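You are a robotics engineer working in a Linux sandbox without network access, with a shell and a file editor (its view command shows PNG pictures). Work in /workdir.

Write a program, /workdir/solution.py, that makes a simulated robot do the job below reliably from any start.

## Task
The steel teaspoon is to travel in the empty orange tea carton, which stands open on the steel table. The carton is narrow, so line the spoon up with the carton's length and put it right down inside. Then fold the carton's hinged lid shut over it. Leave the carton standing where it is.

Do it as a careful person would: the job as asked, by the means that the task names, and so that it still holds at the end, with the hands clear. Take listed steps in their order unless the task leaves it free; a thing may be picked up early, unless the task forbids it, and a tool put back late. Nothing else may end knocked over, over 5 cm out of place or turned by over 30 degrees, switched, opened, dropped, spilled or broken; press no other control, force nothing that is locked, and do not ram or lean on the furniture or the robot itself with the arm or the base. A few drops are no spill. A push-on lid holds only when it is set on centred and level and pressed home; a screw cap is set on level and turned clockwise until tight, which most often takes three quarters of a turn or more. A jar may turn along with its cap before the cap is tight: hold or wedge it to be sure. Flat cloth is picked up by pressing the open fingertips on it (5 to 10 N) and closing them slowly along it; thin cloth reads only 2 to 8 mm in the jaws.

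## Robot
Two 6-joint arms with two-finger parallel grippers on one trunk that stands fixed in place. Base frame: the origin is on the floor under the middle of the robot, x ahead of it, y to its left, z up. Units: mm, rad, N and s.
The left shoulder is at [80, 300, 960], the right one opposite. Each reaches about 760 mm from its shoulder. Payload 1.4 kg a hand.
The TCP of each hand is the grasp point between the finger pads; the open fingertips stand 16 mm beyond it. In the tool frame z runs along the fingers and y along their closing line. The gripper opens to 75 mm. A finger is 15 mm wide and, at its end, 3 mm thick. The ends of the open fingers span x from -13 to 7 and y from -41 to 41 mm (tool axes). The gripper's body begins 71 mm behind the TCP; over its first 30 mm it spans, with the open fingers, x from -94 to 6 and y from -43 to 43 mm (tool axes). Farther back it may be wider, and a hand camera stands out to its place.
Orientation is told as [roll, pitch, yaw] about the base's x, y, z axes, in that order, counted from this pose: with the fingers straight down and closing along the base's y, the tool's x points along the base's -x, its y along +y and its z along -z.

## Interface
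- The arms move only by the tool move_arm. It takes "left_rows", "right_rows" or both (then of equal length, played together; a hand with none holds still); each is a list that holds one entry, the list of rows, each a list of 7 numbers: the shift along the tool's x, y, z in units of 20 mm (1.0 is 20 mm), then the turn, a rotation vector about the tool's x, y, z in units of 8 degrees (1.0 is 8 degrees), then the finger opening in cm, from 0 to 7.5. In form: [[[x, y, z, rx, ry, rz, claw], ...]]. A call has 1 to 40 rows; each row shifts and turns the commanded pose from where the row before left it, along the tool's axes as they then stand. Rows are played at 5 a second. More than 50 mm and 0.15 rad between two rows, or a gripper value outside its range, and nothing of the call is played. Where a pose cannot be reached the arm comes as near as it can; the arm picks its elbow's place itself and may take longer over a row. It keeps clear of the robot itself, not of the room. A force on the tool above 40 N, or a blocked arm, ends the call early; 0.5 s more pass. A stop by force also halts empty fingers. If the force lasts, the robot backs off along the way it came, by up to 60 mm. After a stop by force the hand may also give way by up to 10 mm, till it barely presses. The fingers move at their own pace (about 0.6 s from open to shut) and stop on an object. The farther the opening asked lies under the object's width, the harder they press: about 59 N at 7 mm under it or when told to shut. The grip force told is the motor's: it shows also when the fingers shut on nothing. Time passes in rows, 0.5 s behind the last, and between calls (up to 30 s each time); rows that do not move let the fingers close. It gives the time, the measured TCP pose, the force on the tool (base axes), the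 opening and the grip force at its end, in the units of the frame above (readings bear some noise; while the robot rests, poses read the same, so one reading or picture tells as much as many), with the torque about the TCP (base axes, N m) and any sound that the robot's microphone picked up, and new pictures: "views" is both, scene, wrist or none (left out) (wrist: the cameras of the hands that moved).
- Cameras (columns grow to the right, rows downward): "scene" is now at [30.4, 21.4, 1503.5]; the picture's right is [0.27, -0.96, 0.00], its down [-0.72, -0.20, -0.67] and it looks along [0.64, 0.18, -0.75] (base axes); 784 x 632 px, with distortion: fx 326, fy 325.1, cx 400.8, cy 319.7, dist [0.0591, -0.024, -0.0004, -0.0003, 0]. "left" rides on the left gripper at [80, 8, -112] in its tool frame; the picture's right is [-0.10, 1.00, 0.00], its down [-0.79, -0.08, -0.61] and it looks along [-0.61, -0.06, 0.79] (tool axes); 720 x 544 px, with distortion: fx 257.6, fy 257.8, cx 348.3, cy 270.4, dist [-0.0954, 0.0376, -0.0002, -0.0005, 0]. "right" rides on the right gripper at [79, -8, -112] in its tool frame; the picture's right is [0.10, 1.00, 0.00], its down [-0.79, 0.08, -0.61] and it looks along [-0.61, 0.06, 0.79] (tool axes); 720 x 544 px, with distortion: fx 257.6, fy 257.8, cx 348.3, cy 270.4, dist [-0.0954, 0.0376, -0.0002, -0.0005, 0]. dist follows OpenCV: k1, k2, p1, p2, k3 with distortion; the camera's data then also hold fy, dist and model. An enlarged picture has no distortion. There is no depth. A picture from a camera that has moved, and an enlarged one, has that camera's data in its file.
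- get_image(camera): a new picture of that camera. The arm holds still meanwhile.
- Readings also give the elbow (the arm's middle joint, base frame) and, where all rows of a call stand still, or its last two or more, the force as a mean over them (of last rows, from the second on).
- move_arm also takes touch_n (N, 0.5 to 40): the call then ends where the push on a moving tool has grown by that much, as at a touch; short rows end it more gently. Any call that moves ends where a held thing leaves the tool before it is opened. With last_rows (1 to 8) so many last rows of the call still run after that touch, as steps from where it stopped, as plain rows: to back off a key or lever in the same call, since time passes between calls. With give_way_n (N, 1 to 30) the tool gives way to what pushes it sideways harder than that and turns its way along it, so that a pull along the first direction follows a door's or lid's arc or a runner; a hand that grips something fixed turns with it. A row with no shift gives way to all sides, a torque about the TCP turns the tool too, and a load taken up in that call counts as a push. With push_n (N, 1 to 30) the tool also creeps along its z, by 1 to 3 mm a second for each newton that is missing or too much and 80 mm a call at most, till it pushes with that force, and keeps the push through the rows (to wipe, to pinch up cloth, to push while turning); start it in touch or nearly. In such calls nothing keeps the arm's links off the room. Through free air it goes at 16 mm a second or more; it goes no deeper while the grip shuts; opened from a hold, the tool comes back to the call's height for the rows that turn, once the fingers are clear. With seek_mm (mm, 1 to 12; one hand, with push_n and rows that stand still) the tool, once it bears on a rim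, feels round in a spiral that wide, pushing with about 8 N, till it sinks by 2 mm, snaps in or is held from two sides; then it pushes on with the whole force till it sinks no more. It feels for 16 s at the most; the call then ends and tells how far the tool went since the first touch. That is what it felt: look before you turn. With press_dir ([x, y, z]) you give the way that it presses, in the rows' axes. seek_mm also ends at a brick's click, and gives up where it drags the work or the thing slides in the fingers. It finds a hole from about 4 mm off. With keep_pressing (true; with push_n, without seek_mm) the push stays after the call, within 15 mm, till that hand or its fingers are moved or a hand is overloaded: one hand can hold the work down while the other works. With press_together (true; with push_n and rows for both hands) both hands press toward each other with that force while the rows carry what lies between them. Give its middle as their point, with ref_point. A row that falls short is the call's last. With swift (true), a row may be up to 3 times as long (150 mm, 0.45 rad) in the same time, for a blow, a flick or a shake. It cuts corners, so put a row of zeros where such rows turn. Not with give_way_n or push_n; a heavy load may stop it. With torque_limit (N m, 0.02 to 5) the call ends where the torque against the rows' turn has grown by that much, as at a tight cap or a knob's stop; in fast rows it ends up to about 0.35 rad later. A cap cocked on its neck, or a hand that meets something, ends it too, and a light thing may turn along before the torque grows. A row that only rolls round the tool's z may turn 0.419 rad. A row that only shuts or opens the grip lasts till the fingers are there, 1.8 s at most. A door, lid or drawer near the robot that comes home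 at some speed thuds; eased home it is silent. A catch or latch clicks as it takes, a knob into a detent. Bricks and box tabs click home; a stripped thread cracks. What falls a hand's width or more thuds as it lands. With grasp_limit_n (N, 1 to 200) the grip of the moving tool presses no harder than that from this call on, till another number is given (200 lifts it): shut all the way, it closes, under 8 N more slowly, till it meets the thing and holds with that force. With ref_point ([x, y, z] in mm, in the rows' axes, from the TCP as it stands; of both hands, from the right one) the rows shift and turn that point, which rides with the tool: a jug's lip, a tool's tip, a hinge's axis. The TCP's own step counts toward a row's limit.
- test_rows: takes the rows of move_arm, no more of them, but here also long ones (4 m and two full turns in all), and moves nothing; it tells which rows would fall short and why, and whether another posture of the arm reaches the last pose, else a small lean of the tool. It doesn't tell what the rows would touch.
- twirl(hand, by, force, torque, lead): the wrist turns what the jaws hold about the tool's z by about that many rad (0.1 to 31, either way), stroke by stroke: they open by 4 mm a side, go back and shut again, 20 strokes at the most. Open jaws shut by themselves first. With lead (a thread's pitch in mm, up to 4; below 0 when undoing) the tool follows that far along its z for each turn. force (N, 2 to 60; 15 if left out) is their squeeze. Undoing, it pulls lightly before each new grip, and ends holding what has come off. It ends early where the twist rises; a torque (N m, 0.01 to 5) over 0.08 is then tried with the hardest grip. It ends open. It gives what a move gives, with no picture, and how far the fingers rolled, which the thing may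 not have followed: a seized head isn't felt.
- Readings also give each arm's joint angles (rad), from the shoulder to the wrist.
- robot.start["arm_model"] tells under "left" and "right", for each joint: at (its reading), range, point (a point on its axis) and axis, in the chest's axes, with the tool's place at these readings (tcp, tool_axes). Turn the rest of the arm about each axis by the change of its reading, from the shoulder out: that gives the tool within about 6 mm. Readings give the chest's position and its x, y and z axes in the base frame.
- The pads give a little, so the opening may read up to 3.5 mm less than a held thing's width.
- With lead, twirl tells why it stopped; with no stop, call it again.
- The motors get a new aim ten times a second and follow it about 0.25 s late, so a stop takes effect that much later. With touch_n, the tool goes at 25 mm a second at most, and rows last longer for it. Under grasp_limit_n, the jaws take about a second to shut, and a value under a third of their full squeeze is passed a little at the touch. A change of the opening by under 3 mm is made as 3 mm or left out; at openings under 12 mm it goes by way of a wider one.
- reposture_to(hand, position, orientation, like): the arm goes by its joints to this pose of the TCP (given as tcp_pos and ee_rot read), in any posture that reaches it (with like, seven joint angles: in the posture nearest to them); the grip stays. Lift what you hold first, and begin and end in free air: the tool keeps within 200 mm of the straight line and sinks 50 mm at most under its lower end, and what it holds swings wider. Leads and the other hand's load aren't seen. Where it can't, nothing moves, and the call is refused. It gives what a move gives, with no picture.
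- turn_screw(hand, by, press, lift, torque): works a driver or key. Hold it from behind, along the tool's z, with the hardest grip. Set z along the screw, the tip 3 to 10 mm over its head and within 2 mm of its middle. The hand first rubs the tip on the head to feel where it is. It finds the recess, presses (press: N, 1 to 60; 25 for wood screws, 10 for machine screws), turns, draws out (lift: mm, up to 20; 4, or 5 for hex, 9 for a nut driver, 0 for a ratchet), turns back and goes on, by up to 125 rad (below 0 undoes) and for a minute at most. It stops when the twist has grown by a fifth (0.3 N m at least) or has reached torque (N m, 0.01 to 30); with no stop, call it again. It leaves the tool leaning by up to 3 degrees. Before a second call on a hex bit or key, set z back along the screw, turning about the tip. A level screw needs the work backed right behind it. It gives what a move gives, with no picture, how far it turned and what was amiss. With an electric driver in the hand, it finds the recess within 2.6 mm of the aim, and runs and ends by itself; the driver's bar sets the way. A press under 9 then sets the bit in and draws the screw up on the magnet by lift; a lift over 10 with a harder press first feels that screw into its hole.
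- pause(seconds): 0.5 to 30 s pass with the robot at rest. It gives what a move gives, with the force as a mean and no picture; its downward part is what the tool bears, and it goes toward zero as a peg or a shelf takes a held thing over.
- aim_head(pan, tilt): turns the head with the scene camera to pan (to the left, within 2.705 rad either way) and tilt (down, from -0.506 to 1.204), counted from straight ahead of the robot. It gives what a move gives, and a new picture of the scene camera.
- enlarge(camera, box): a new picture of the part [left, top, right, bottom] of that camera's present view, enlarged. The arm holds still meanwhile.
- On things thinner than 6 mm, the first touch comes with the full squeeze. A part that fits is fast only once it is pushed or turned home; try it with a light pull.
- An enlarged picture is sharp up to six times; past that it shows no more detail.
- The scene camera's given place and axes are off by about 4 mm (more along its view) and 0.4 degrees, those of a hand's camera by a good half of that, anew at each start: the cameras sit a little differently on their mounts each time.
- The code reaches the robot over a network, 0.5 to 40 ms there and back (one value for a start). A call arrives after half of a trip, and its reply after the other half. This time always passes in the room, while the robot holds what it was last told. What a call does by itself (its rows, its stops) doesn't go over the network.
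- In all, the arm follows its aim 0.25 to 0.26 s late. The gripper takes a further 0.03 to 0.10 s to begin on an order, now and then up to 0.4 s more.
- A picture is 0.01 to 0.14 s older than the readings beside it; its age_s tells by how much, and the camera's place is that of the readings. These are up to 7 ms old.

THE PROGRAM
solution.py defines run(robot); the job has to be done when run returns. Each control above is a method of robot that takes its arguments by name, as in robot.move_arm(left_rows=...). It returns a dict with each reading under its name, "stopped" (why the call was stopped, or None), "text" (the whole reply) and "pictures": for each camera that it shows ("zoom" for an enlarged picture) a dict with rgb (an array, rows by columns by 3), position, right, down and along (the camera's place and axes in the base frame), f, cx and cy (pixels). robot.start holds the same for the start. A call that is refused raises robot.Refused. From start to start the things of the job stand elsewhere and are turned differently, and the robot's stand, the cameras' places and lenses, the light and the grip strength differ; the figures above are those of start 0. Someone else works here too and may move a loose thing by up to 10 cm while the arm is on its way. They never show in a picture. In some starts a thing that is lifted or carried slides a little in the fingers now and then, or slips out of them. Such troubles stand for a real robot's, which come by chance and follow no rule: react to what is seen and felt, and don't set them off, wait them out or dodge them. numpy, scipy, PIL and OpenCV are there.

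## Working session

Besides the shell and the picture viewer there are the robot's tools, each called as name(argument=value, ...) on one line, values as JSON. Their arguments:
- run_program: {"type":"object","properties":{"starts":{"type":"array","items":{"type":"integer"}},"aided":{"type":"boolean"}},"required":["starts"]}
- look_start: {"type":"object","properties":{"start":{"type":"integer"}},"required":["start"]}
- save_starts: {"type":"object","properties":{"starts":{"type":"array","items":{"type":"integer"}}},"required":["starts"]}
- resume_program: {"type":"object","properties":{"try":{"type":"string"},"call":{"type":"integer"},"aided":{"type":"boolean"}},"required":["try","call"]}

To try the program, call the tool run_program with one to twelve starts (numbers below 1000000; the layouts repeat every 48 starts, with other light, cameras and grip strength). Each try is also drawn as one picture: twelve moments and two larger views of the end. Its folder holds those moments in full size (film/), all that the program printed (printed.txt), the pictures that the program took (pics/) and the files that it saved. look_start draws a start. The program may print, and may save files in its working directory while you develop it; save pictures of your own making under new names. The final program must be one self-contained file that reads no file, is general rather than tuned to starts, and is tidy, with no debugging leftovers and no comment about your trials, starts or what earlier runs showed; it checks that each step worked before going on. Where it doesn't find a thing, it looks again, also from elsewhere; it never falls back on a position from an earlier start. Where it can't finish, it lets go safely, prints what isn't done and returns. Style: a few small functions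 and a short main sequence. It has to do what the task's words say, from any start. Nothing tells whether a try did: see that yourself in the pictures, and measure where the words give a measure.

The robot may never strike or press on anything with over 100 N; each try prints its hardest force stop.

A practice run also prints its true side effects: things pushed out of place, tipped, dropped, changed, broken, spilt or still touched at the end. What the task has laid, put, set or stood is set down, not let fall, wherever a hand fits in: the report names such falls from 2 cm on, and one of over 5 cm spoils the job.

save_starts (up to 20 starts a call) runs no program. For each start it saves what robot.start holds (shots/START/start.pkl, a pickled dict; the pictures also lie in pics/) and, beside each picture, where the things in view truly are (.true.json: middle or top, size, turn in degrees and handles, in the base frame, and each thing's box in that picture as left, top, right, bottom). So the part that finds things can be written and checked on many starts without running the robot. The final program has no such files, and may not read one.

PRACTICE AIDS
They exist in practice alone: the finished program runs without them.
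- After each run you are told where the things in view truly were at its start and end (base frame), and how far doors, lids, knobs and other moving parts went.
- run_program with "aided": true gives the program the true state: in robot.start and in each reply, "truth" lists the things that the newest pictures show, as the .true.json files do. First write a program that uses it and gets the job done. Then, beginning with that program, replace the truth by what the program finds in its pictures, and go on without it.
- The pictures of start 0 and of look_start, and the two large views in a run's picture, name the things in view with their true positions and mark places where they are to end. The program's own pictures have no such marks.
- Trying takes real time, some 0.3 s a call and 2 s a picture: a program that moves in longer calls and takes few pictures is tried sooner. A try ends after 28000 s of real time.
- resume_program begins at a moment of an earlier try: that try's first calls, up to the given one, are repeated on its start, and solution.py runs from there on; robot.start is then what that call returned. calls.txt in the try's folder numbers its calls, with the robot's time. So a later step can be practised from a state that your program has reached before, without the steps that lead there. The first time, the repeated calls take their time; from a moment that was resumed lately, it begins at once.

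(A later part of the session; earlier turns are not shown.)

```bash
cd /workdir && ls && wc -l src/*.py && cat build.py && cat dev/sub.py && cat src/a_geo.py
```

```text
build.py
cal.pkl
dev
err.pkl
mont.py
pics
runs
s0.txt
s1.txt
search0.py
shots
solution.py
src
start0
summ.py
t.py
t2.py
view
  217 src/a_geo.py
  266 src/b_vis.py
  118 src/c_arm.py
  307 src/d_plan.py
  365 src/e_task.py
   74 src/z_dev.py
 1347 total
import sys,glob
parts=[open(f).read() for f in sorted(glob.glob('src/[a-y]_*.py'))]
s=''.join(parts)
if sys.argv[1:]==['final']: s=''.join(l for l in s.splitlines(True) if not l.rstrip().endswith('# dev'))
else: s+=open('src/z_dev.py').read()+''.join(open(f).read() for f in sys.argv[1:])
open('solution.py','w').write(s);compile(s,'solution.py','exec');print(len(s.splitlines()),'lines')
import re
def _p(f): return '/workdir/'+f if f.endswith('.py') else '/workdir/src/'+f+'.py'
def sub(f,a,b):
    f=_p(f);s=open(f).read()
    if s.count(a)!=1: print('SUB FAILED',f,s.count(a),a[:80]);return
    open(f,'w').write(s.replace(a,b))
def redef(f,name,new):
    f=_p(f);s=open(f).read()
    m=re.search(r'^def '+name+r'\(.*?\n(?=\n*\S|\Z)(?!\n* )',s,re.S|re.M)
    if not m: print('REDEF FAILED',f,name);return
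    open(f,'w').write(s[:m.start()]+new.strip('\n')+'\n'+s[m.end():])
"""Put the teaspoon down inside the open tea carton and fold the carton's lid shut.

Lengths are in mm and angles in degrees. A pose is a 4 x 4 matrix, or a stack of them.
The carton's frame lies in the middle of its bottom, x along its length, the hinge at +y.
The spoon's frame lies under its middle, x toward the bowl.
"""
from collections import namedtuple
from contextlib import suppress
from itertools import product

import cv2
import numpy as np
from numpy.linalg import inv, norm
from scipy.optimize import least_squares
from scipy.spatial.transform import Rotation

TABLE = 904.0                       # height of the table top
RIM, FLOOR = 100.0, 4.0             # the carton's rim and inner floor, above the table
LID_OPEN = 105.0
PARKED = np.array([0, -14, 74, 80, 0, 0.0])
WIDE, NARROW, LOOSE, SHUT = 40.0, 22.0, 16.0, 0.0       # finger openings
HOVER = 65.0
FLAT_END = -20.0                    # behind this place along the spoon, its handle lies low and flat
RANDOM = np.random.default_rng(0)

Grip = namedtuple('Grip', 'along pitch facing lean skew', defaults=(0, 0))


class Setback(Exception):
    """A step did not work out."""


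class Slip(Setback):
    """The spoon has slipped in the fingers, or out of them."""


# ---------------------------------------------------------------- poses and searching

def cos(angle):
    return np.cos(np.radians(angle))


def sin(angle):
    return np.sin(np.radians(angle))


def atan(y, x):
    return np.degrees(np.arctan2(y, x))


def over(value):
    return np.maximum(value, 0)


def pose(axes=np.eye(3), place=(0, 0, 0)):
    T = np.zeros(np.broadcast_shapes(np.shape(axes)[:-2], np.shape(place)[:-1]) + (4, 4))
    T[..., :3, :3], T[..., :3, 3], T[..., 3, 3] = axes, place, 1
    return T


def shift(x=0, y=0, z=0):
    return pose(place=np.stack(np.broadcast_arrays(x, y, z), -1))


def turn(axis, angle):
    i, j = {'x': (1, 2), 'y': (2, 0), 'z': (0, 1)}[axis]
    T, c, s = shift(np.zeros(np.shape(angle))), cos(angle), sin(angle)
    T[..., i, i], T[..., i, j], T[..., j, i], T[..., j, j] = c, -s, s, c
    return T


def twist(v):
    """The pose of a shift and a rotation vector."""
    return pose(Rotation.from_rotvec(v[..., 3:6], degrees=True).as_matrix(), v[..., :3])


def step(A, B):
    """The shift and the rotation vector from pose A to pose B, in A's axes."""
    T = inv(A) @ B
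    return np.concatenate([T[..., :3, 3], Rotation.from_matrix(T[..., :3, :3]).as_rotvec(degrees=True)], -1)


def on_table(x, y, yaw):
    return shift(x, y, TABLE) @ turn('z', yaw)


def levelled(T):
    return on_table(T[0, 3], T[1, 3], atan(T[1, 0], T[0, 0]))


def apply(T, points):
    return points @ np.swapaxes(T[..., :3, :3], -1, -2) + T[..., None, :3, 3]


def apart(A, B):
    """How far the ends of a thing move from pose A to pose B."""
    ends = np.array([[70.0, 0, 0], [-70, 0, 0]])
    return norm(apply(A, ends) - apply(B, ends), axis=-1).max(-1)


def trace(corners, spacing):
    """Points along a line through these corners, and the line's direction at each."""
    points, ways = [], []
    for a, b in zip(np.array(corners[:-1], float), np.array(corners[1:], float)):
        n = max(1, round(norm(b - a) / spacing))
        points += [a + (b - a) * (k + 0.5) / n for k in range(n)]
        ways += [(b - a) / norm(b - a)] * n
    return np.array(points), np.array(ways)


def evolve(cost, low, high, first=800, rounds=25, size=120):
    """Differential evolution: the best parameters within the bounds, and their cost."""
    X = RANDOM.uniform(low, high, (first, len(low)))
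    C = cost(X)
    for _ in range(rounds):
        best = np.argsort(C)[:30]
        X, C = X[best], C[best]
        a, b, c = RANDOM.integers(0, [[12], [30], [30]], (3, size))
        new = np.clip(X[a] + RANDOM.uniform(0.2, 1, (size, 1)) * (X[b] - X[c]), low, high)
        X, C = np.vstack([X, new]), np.r_[C, cost(new)]
    return X[C.argmin()], C.min()


# ---------------------------------------------------------------- shapes

SPOON_X = np.array([-70, -68.5, -65, -50, -30, -10, 10, 20, 24, 28, 34, 43, 52, 60, 66, 69, 70])
SPOON_Y = np.array([0, 3.2, 4.6, 4.5, 4.1, 3.1, 2.1, 2.4, 4, 9, 12.8, 14.6, 13.7, 10.7, 6.3, 3, 0])


def spoon_height(x):
    return np.interp(x, [-70, -50, -30, -10, 10, 20, 28, 45, 70], [2, 1.3, 3.3, 7.2, 12, 12, 9.5, 8, 9.5])


SPOON_SIDE = np.stack([SPOON_X, SPOON_Y, spoon_height(SPOON_X)], 1)
SPOON_OUTLINE = trace(np.vstack([SPOON_SIDE, SPOON_SIDE[-2::-1] * [1, -1, 1]]), 2.5)
SPOON_POINTS = np.vstack([trace(SPOON_SIDE[[0, 4, 6, 9]] * [1, 0, 1], 7)[0], SPOON_SIDE[[0, -1]],
                          SPOON_SIDE[9:15], SPOON_SIDE[9:15] * [1, -1, 1], [[45, 0, 0], [58, 0, 3]]])
UPRIGHT, UPTURNED = pose(), shift(z=8) @ turn('y', 3.7) @ turn('x', 180) @ shift(z=-7)     # how the spoon can rest


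def carton_faces(lid):
    """Four walls, the lid and its tab: a corner and two sides, whose cross product points outward."""
    corner, (x, y, z) = np.array([-75, -29, 0.0]), np.diag([150, 58, RIM])
    hinge, up = corner + y + z + [0, 0, 0.5], np.array([0, -cos(lid), sin(lid)])
    return np.array([[corner, x, z], [corner + y, z, x], [corner, z, y], [corner + x, y, z],
                     [hinge, 58 * up, x], [hinge + 58 * up + [46, 0, 0], 11 * up, [70, 0, 0]]])


def carton_points(lid):
    """Points along the carton's rim, its upright edges and the outline of its lid."""
    *_, (hinge, up, x), (root, tab, wide) = carton_faces(lid)
    ends = [(-75, 29), (-75, -29), (75, -29), (75, 29)]
    return np.vstack([trace([(*end, RIM) for end in ends + ends[:1]], 6)[0],
                      trace([hinge, hinge + up, root + tab, root + tab + wide, hinge + up + x, hinge + x], 8)[0],
                      [(*end, z) for end in ends for z in range(20, 101, 16)], [hinge + up, hinge + up + x]])


def carton_distance(points, lid):
    """From points in the carton's frame to its walls and lid."""
    x, y, z = np.moveaxis(points, -1, 0)
    dx, dy = abs(x) - 74, abs(y) - 28
    ring = np.hypot(over(dx), over(dy)) + over(-np.maximum(dx, dy))
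    along, off = (29 - y) * cos(lid) + (z - RIM) * sin(lid), (y - 29) * sin(lid) + (z - RIM) * cos(lid)
    return np.minimum(np.hypot(ring, over(z - RIM)), np.sqrt(over(dx)**2 + over(abs(along - 30) - 30)**2 + off**2)) - 1


def hand_distance(points, opening):
    """From points in the tool's frame to the fingers, the gripper's body and the wrist."""
    x, y, z, most = points[..., 0], abs(points[..., 1]), points[..., 2], np.maximum
    back = most(np.minimum(0.95 * z - 19, 2.2 * z + 25), -94)
    outer = opening / 2 + np.minimum(most(5.4 - 0.18 * z, 2 - 0.42 * z), 24)
    finger = most(most(abs(z + 28) - 44, most(x - 6, 0.7 * (back - x))), most(opening / 2 - y, 0.93 * (y - outer)))
    body = most(most(abs(x + 44) - 50, y - 43), abs(z + 78) - 15)
    wrist = most(np.hypot(x + 44, y) - np.where(z > -145, 31, 45), abs(z + 190) - 100)
    return np.minimum(np.minimum(finger, body), wrist)


def hand_balls(opening):
    """Balls (x, y, z, radius) at the corners of the hand, the four at the fingertips first."""
    w = opening / 2
    half = [(6, w + 2.5, 16, 0), (-4, w + 2.5, 16, 0), (6, w + 4.5, 4, 0), (-16, w + 4.5, 4, 0),
            (6, w + 7.5, -13, 0), (-31, w + 7.5, -13, 0), (6, w + 24, -51, 0), (-94, w + 24, -51, 0),
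            (6, 43, -71, 0), (-94, 43, -71, 0), (-94, 43, -90, 0), (85, 8, -121, 21), (50, 8, -121, 12),
            (15, 8, -121, 12), (-44, 0, -166, 48), (-44, 0, -210, 45)]
    return np.array([(x, side * y, z, r) for x, y, z, r in half for side in (1, -1)])


SHUT_FINGERS = np.vstack([np.linspace(*hand_balls(SHUT)[[k, k + 8], :3], 16) for k in range(4)])


# ---------------------------------------------------------------- kinematics

UPPER_ARM, FOREARM, FOREARM_SET = 264.0, np.hypot(245, 60), atan(60, 245)


def links(shoulder, q):
    """Poses of the elbow, the wrist and the tool for joint angles q."""
    yaw, lift, bend, pitch, side, roll = np.moveaxis(q, -1, 0)
    elbow = shift(*shoulder) @ turn('z', yaw) @ shift(20) @ turn('y', lift) @ shift(z=UPPER_ARM)
    wrist = elbow @ turn('y', bend) @ shift(-60, 0, 245)
    tool = wrist @ turn('y', pitch) @ shift(z=74.1) @ turn('x', side) @ turn('z', roll) @ shift(44, 0, 166.2)
    return elbow, wrist, tool


def joint_angles(shoulder, T, least_bend=FOREARM_SET):
    """Joint angles for a tool pose; out of reach, the elbow's angle runs under the least bend."""
    centre = (T @ [-44, 0, -166.2, 1])[..., :3] - shoulder
    yaw = atan(centre[..., 1], centre[..., 0])
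    z = (turn('z', -yaw) @ T)[..., :3, 2]
    down, side = 180 - atan(z[..., 0], -z[..., 2]), atan(-z[..., 1], np.hypot(z[..., 0], z[..., 2]))
    x = (turn('x', -side) @ turn('y', -down) @ turn('z', -yaw) @ T)[..., :3, 0]
    out, up = norm(centre[..., :2], axis=-1) - 20 - 74.1 * sin(down), centre[..., 2] - 74.1 * cos(down)
    c, most = (out**2 + up**2 - UPPER_ARM**2 - FOREARM**2) / (2 * UPPER_ARM * FOREARM), cos(least_bend - FOREARM_SET)
    bend = np.degrees(np.arccos(np.clip(c, -1, most)))
    lift = atan(out, up) - atan(FOREARM * sin(bend), UPPER_ARM + FOREARM * cos(bend))
    bend = bend + FOREARM_SET
    return np.stack([yaw, lift, bend - 150 * over(c - most), down - lift - bend, side, atan(x[..., 1], x[..., 0])], -1)
```

```bash
cd /workdir && cat src/b_vis.py
```

```text
# ---------------------------------------------------------------- pictures

GRID = np.stack(np.meshgrid(np.arange(200, 900, 2.0), np.arange(-560, 560, 2.0), TABLE + 5, indexing='ij'), -1)[:, :, 0]


def camera(pic):
    return pose(np.stack([pic['right'], pic['down'], pic['along']], 1), pic['position'])


def project(pic, points):
    local = apply(inv(camera(pic)), points)
    x, y = np.moveaxis(np.clip(local[..., :2] / np.maximum(local[..., 2:], 1e-3), -2.5, 2.5), -1, 0)
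    k1, k2, p1, p2, k3 = pic.get('dist', np.zeros(5))
    r = x * x + y * y
    gain = 1 + r * (k1 + r * (k2 + r * k3))
    x, y = x * gain + 2 * p1 * x * y + p2 * (r + 2 * x * x), y * gain + p1 * (r + 2 * y * y) + 2 * p2 * x * y
    return np.stack([pic['f'] * x + pic['cx'], pic.get('fy', pic['f']) * y + pic['cy']], -1)


def sample(image, pixels):
    flat = pixels.reshape(-1, pixels.shape[-2], 2).astype(np.float32)
    return cv2.remap(image, flat, None, cv2.INTER_LINEAR).reshape(pixels.shape[:-1] + image.shape[2:])


def blur(image, sigma):
    return cv2.GaussianBlur(image.astype(np.float32), (0, 0), sigma)


def tones(pic):
    """Log brightness, with the colours stressed."""
    light = np.log(blur(pic['rgb'], 0.8) + 25)
    return 2 * light - light.mean(2, keepdims=True)


def orange(pic):
    r, g, b = np.moveaxis(blur(pic['rgb'], 1), -1, 0)
    total = r + g + b + 30
    return np.clip((r - g) / total * 10 - 0.8, 0, 1) * np.clip((g - b) / total * 25, 0, 1)


def new_orange(before, now, carton):
    """How many pixels near the carton are orange that were not in an earlier picture from the same place."""
    left, top, right, bottom = box_round(now, apply(carton, carton_points(LID_OPEN)), 100)
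    fresh = (orange(now) > 0.7) & (cv2.dilate(orange(before), np.ones((5, 5))) < 0.4)
    return cv2.erode(fresh.astype(np.uint8), np.ones((3, 3)))[top:bottom, left:right].sum()


def edge_field(image, sigma):
    """Strength and doubled direction of the edges."""
    gx, gy = (cv2.Sobel(image, -1, *order, scale=1 / 8) for order in ((1, 0), (0, 1)))
    xx, xy, yy = (gx * gx).mean(2), (gx * gy).mean(2), (gy * gy).mean(2)
    return blur(np.stack([xx - yy, 2 * xy], -1) / (xx + yy + 0.012**2)[..., None], sigma)


def behind_carton(eye, points, lid):
    """Which points the carton hides from the eye, all in the carton's frame."""
    hidden, ray = np.zeros(points.shape[:-1], bool), points - eye
    for corner, a, b in carton_faces(lid):
        t = ((corner - eye) @ np.cross(a, b)) / (ray @ np.cross(a, b) + 1e-9)
        hit = eye + t[..., None] * ray - corner
        inside = (abs(hit @ a / (a @ a) - 0.5) < 0.5) & (abs(hit @ b / (b @ b) - 0.5) < 0.5)
        hidden |= inside & (t > 0) & ((1 - t) * norm(ray, axis=-1) > 1.5)
    return hidden


def in_sight(pic, points, carton=None):
    """Which points lie in the picture, hidden neither by the camera's own hand nor by the carton."""
    pixels, eye = project(pic, points), pic['position']
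    seen = ((pixels > 4) & (pixels < np.array(pic['rgb'].shape[1::-1]) - 4)).all(-1)
    if 'tool' in pic:
        local, start = apply(inv(pic['tool']), points), apply(inv(pic['tool']), eye[None])
        length = norm(local - start, axis=-1, keepdims=True)
        for way in range(50, 170, 5):
            seen &= hand_distance(start + (local - start) * np.minimum(way, length - 8) / length, pic['opening']) > 2
    if carton is not None:
        seen &= ~behind_carton(apply(inv(carton), eye[None])[0], apply(inv(carton), points), LID_OPEN)
    return seen


def normals(pic, T, points, ways):
    pixels = project(pic, apply(T, points))
    along = project(pic, apply(T, points + ways)) - pixels
    return pixels, along[..., ::-1] * [-1, 1] / (norm(along, axis=-1, keepdims=True) + 1e-9)


def edge_match(pic, field, T, points, ways):
    """How well the picture's edges run along a model's, at each of its points."""
    pixels, across = normals(pic, T, points, ways)
    f, u, v = sample(field, pixels), across[..., 0], across[..., 1]
    return f[..., 0] * (u * u - v * v) + f[..., 1] * 2 * u * v


def snap(pic, image, place, x, span, points, ways, reach):
    """Pull the pose place(x) onto the edges within reach pixels; also tells which points have met one."""
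    pixels, across = normals(pic, place(x), points, ways)
    offsets = np.arange(-reach - 1, reach + 1.1, 0.5)
    line = pixels[:, None] + across[:, None] * offsets[:, None]
    profile = sum(sample(image, line + k * across[:, None, ::-1] * [1, -1]) for k in (-2, 0, 2)) / 3
    slope = norm(profile[:, 2:] - profile[:, :-2], axis=-1) / 3**0.5
    left, mid, right, offsets = slope[:, :-2], slope[:, 1:-1], slope[:, 2:], offsets[2:-2]
    peaks = (mid >= left) & (mid >= right)
    best = np.arange(len(points)), (peaks * mid / (mid + 0.02) * np.exp(-0.5 * (offsets / reach)**2)).argmax(1)
    fine = 0.25 * np.clip((left - right) / (left - 2 * mid + right - 1e-9), -1, 1)
    found = pixels + across * (offsets + fine)[best][:, None]
    weight = (peaks * np.clip(mid / 0.012 - 0.3, 0, 1))[best]

    def miss(x):
        return ((project(pic, apply(place(x), points)) - found) * across).sum(1)

    x = least_squares(lambda x: np.r_[miss(x) * weight, x / span], x, bounds=(-1.3 * span, 1.3 * span), loss='cauchy',
                      f_scale=max(0.7, reach / 4), x_scale=span, max_nfev=8).x
    return x, weight * (abs(miss(x)) < 1.3)


# ---------------------------------------------------------------- seeing the carton

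def carton_look(pic, T, lid):
    """The carton's visible edges, and spots on its faces with +1 for orange outside and -1 for inside."""
    eye, edges, spots, signs = apply(inv(T), pic['position'][None])[0], {}, [], []
    patch = np.stack(np.meshgrid(*[np.linspace(0.06, 0.94, 7)] * 2), -1).reshape(-1, 2)
    for k, (corner, a, b) in enumerate(carton_faces(lid)):
        outside = (eye - corner) @ np.cross(a, b) > 0
        for start, way in ((corner, a), (corner, b), (corner + a, b), (corner + b, a)):
            if outside or min(start[2], start[2] + way[2]) >= RIM:
                edges[tuple(np.round(start / 2 + way / 4))] = trace([start, start + way], 4)
        if k < 5:
            spots.append(corner + patch @ [a, b])
            signs.append(np.full(len(patch), 1 if outside else -1))
    (points, ways), spots = map(np.vstack, zip(*edges.values())), np.vstack(spots)
    a, b = (in_sight(pic, apply(T, p)) & ~behind_carton(eye, p, lid) for p in (points, spots))
    return points[a], ways[a], spots[b], np.concatenate(signs)[b]


def carton_mismatch(pic):
    """A function that rates carton poses against the picture, lower being better."""
    field, colour = edge_field(tones(pic), 2.5), blur(orange(pic), 2)

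    def mismatch(T, points, ways, spots, signs):
        if min(len(points), len(spots)) < 40:
            return np.zeros(T.shape[:-2])
        paint = (sample(colour, project(pic, apply(T, spots))) - 0.5) * signs
        return -edge_match(pic, field, T, points[::2], ways[::2]).mean(-1) - 0.5 * paint.mean(-1)
    return mismatch


def fit_carton(pic, place, span, lid=LID_OPEN):
    """The carton's pose place(x) with x within the span, and the share of its edges that were found."""
    image, mismatch, look = tones(pic), carton_mismatch(pic), carton_look(pic, place(0 * span), lid)
    x, _ = evolve(lambda X: mismatch(place(X), *look), -span, span, 1500, 16)
    for reach in (6, 4, 3, 2):
        points, ways, _, _ = carton_look(pic, place(x), lid)
        if len(points) < 40:
            return place(x), 0.0
        x, met = snap(pic, image, place, x, span, points, ways, reach)
    return place(x), met.mean()


def guess_carton(pic, lid):
    """The carton's rough pose anywhere on the table, found round the largest orange patch."""
    patch = blur(sample(orange(pic), project(pic, GRID + [0, 0, 45])), 20)
    x, y, _ = GRID[np.unravel_index(patch.argmax(), patch.shape)]
    mismatch, tries = carton_mismatch(pic), []
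    for yaw in range(0, 360, 20):
        look = carton_look(pic, on_table(x, y, yaw), lid)
        tries.append(evolve(lambda X: mismatch(on_table(*X.T), *look),
                            [x - 90, y - 90, yaw - 12], [x + 90, y + 90, yaw + 12], 800, 8))
    return on_table(*min(tries, key=lambda found: found[1])[0])


def lid_angle(pic, carton):
    mismatch, angles = carton_mismatch(pic), np.arange(0, LID_OPEN + 1, 1.5)
    _, y, z = apply(inv(carton), pic['position'][None])[0]
    edge_on = np.exp(-(sin(angles - atan(z - RIM, 29 - y)) / 0.12)**2)
    angle = angles[np.argmin([mismatch(carton, *carton_look(pic, carton, lid)) for lid in angles] + 0.15 * edge_on)]
    return LID_OPEN if angle > LID_OPEN - 6 else angle


# ---------------------------------------------------------------- seeing the spoon and the fingers

def roughness(pic, carton):
    """Top view of the table: 0 where it is bare, 1 at edges and things, and 0.5 where it is not seen."""
    light = np.log(pic['rgb'].mean(2) + 25)
    detail = sample(blur(abs(blur(light, 0.7) - blur(light, 1.6)), 0.7), project(pic, GRID))
    seen = in_sight(pic, GRID, carton)
    grain = np.percentile(detail[seen], 25) if seen.any() else 0
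    return np.where(seen, 1 - np.exp(-(over(detail - grain) / (2.5 * grain + 0.003))**2), 0.5).astype(np.float32)


def bare_table(rough, room):
    """Top view of the distance to the nearest edge or other thing, on the piece of table round the carton."""
    local = apply(inv(room.spoon), GRID)
    own = np.hypot(over(abs(local[..., 0]) - 65), local[..., 1]) < 30
    _, marks, sizes, _ = cv2.connectedComponentsWithStats(((rough > 0.35) & ~own).astype(np.uint8))
    clear = (marks == 0) | (sizes[marks, cv2.CC_STAT_AREA] < 25)
    bare = 2 * cv2.distanceTransform(clear.astype(np.uint8), cv2.DIST_L2, 5)
    _, pieces = cv2.connectedComponents((bare > 18).astype(np.uint8))
    near = off_line(GRID, room.carton[:3, 3], room.spoon[:3, 3]) < 90
    return bare * (pieces == np.bincount(pieces[near & (bare > 18)], minlength=1).argmax())


def guess_spoons(rough, count):
    """Poses of the most spoon-like marks in the top view."""
    cells, yaws = np.stack(np.meshgrid(*[np.arange(-100, 101, 2.0)] * 2, indexing='ij'), -1), range(0, 360, 6)
    scores = []
    for yaw in yaws:
        x, y = np.moveaxis(cells @ turn('z', yaw)[:2, :2], -1, 0)
        off = np.maximum(abs(y) - np.interp(x, SPOON_X, SPOON_Y), abs(x) - 70)
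        on, round_it = off < 1, abs(off - 19) < 7
        scores.append(cv2.filter2D(rough, -1, on / on.sum() - round_it / round_it.sum()))
    best, yaw = np.max(scores, 0), np.array(yaws)[np.argmax(scores, 0)]
    for _ in range(count):
        cell = np.unravel_index(best.argmax(), best.shape)
        yield on_table(*GRID[cell][:2], yaw[cell])
        best[norm(GRID - GRID[cell], axis=-1) < 70] = -1


def fit_spoon(pic, place, span, carton=None):
    """The spoon's pose place(x) with x within the span, and the share of its outline that was found."""
    image = tones(pic)
    if 'tool' in pic:                   # from close by, the spoon's blurred mirror image in the steel would mislead
        image -= 0.8 * blur(image, 3)
    field, x = edge_field(image, 2), 0 * span

    def outline(x):
        seen = in_sight(pic, apply(place(x), SPOON_OUTLINE[0]), carton)
        return SPOON_OUTLINE[0][seen], SPOON_OUTLINE[1][seen]

    def mismatch(X):
        match = edge_match(pic, field, place(X), points, ways)
        beyond = edge_match(pic, field, place(X), points + 2.5 * np.cross([0, 0, 1], ways), ways)
        return np.average(0.7 * over(beyond) - match, axis=-1, weights=1 + 4 * abs(ways[:, 1]))

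    points, ways = outline(x)
    if len(points) >= 30:
        x, _ = evolve(mismatch, -span, span, 4000, 16)
    for reach in (4, 3, 2):
        points, ways = outline(x)
        if len(points) < 30:
            return place(x), 0.0
        x, met = snap(pic, image, place, x, span, points, ways, reach)
    return place(x), np.average(met, weights=1 + 4 * abs(ways[:, 1]))


def fit_fingers(pic, tool, opening):
    """By what shift the fingers appear off the tool's pose in their own camera's picture."""
    edge = np.array([(6.8, 20.9, -45.9), (6.8, 15.4, -32.9), (6.8, 7.3, -13.9), (6.8, 2.3, 13.3), (6.8, -0.3, 13.3),
                     (-3.2, -0.5, 13.3), (-30.2, 0.9, -13.9), (-49.2, 2.8, -32.9)]) + [0, opening / 2, 0]
    points, ways = map(np.vstack, zip(trace(edge, 2), trace(edge * [1, -1, 1], 2)))
    field, span = edge_field(tones(pic), 1), np.full(3, 8.0)

    def place(x):
        return tool @ shift(*x.T)

    x, _ = evolve(lambda X: -edge_match(pic, field, place(X), points, ways).mean(-1), -span, span, rounds=10)
    x, met = snap(pic, tones(pic), place, x, span, points, ways, 2)
    return shift(*x * (met.mean() > 0.6))


def box_round(pic, points, margin):
    """The part of the picture that holds these points with some millimetres to spare."""
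    around = np.vstack([np.eye(3), -np.eye(3)])[:, None] * margin
    pixels, size = project(pic, (points + around).reshape(-1, 3)), np.array(pic['rgb'].shape[1::-1])
    low = np.clip(pixels.min(0), 0, size - 40)
    return [int(v) for v in (*low, *np.clip(pixels.max(0), low + 40, size))]
```

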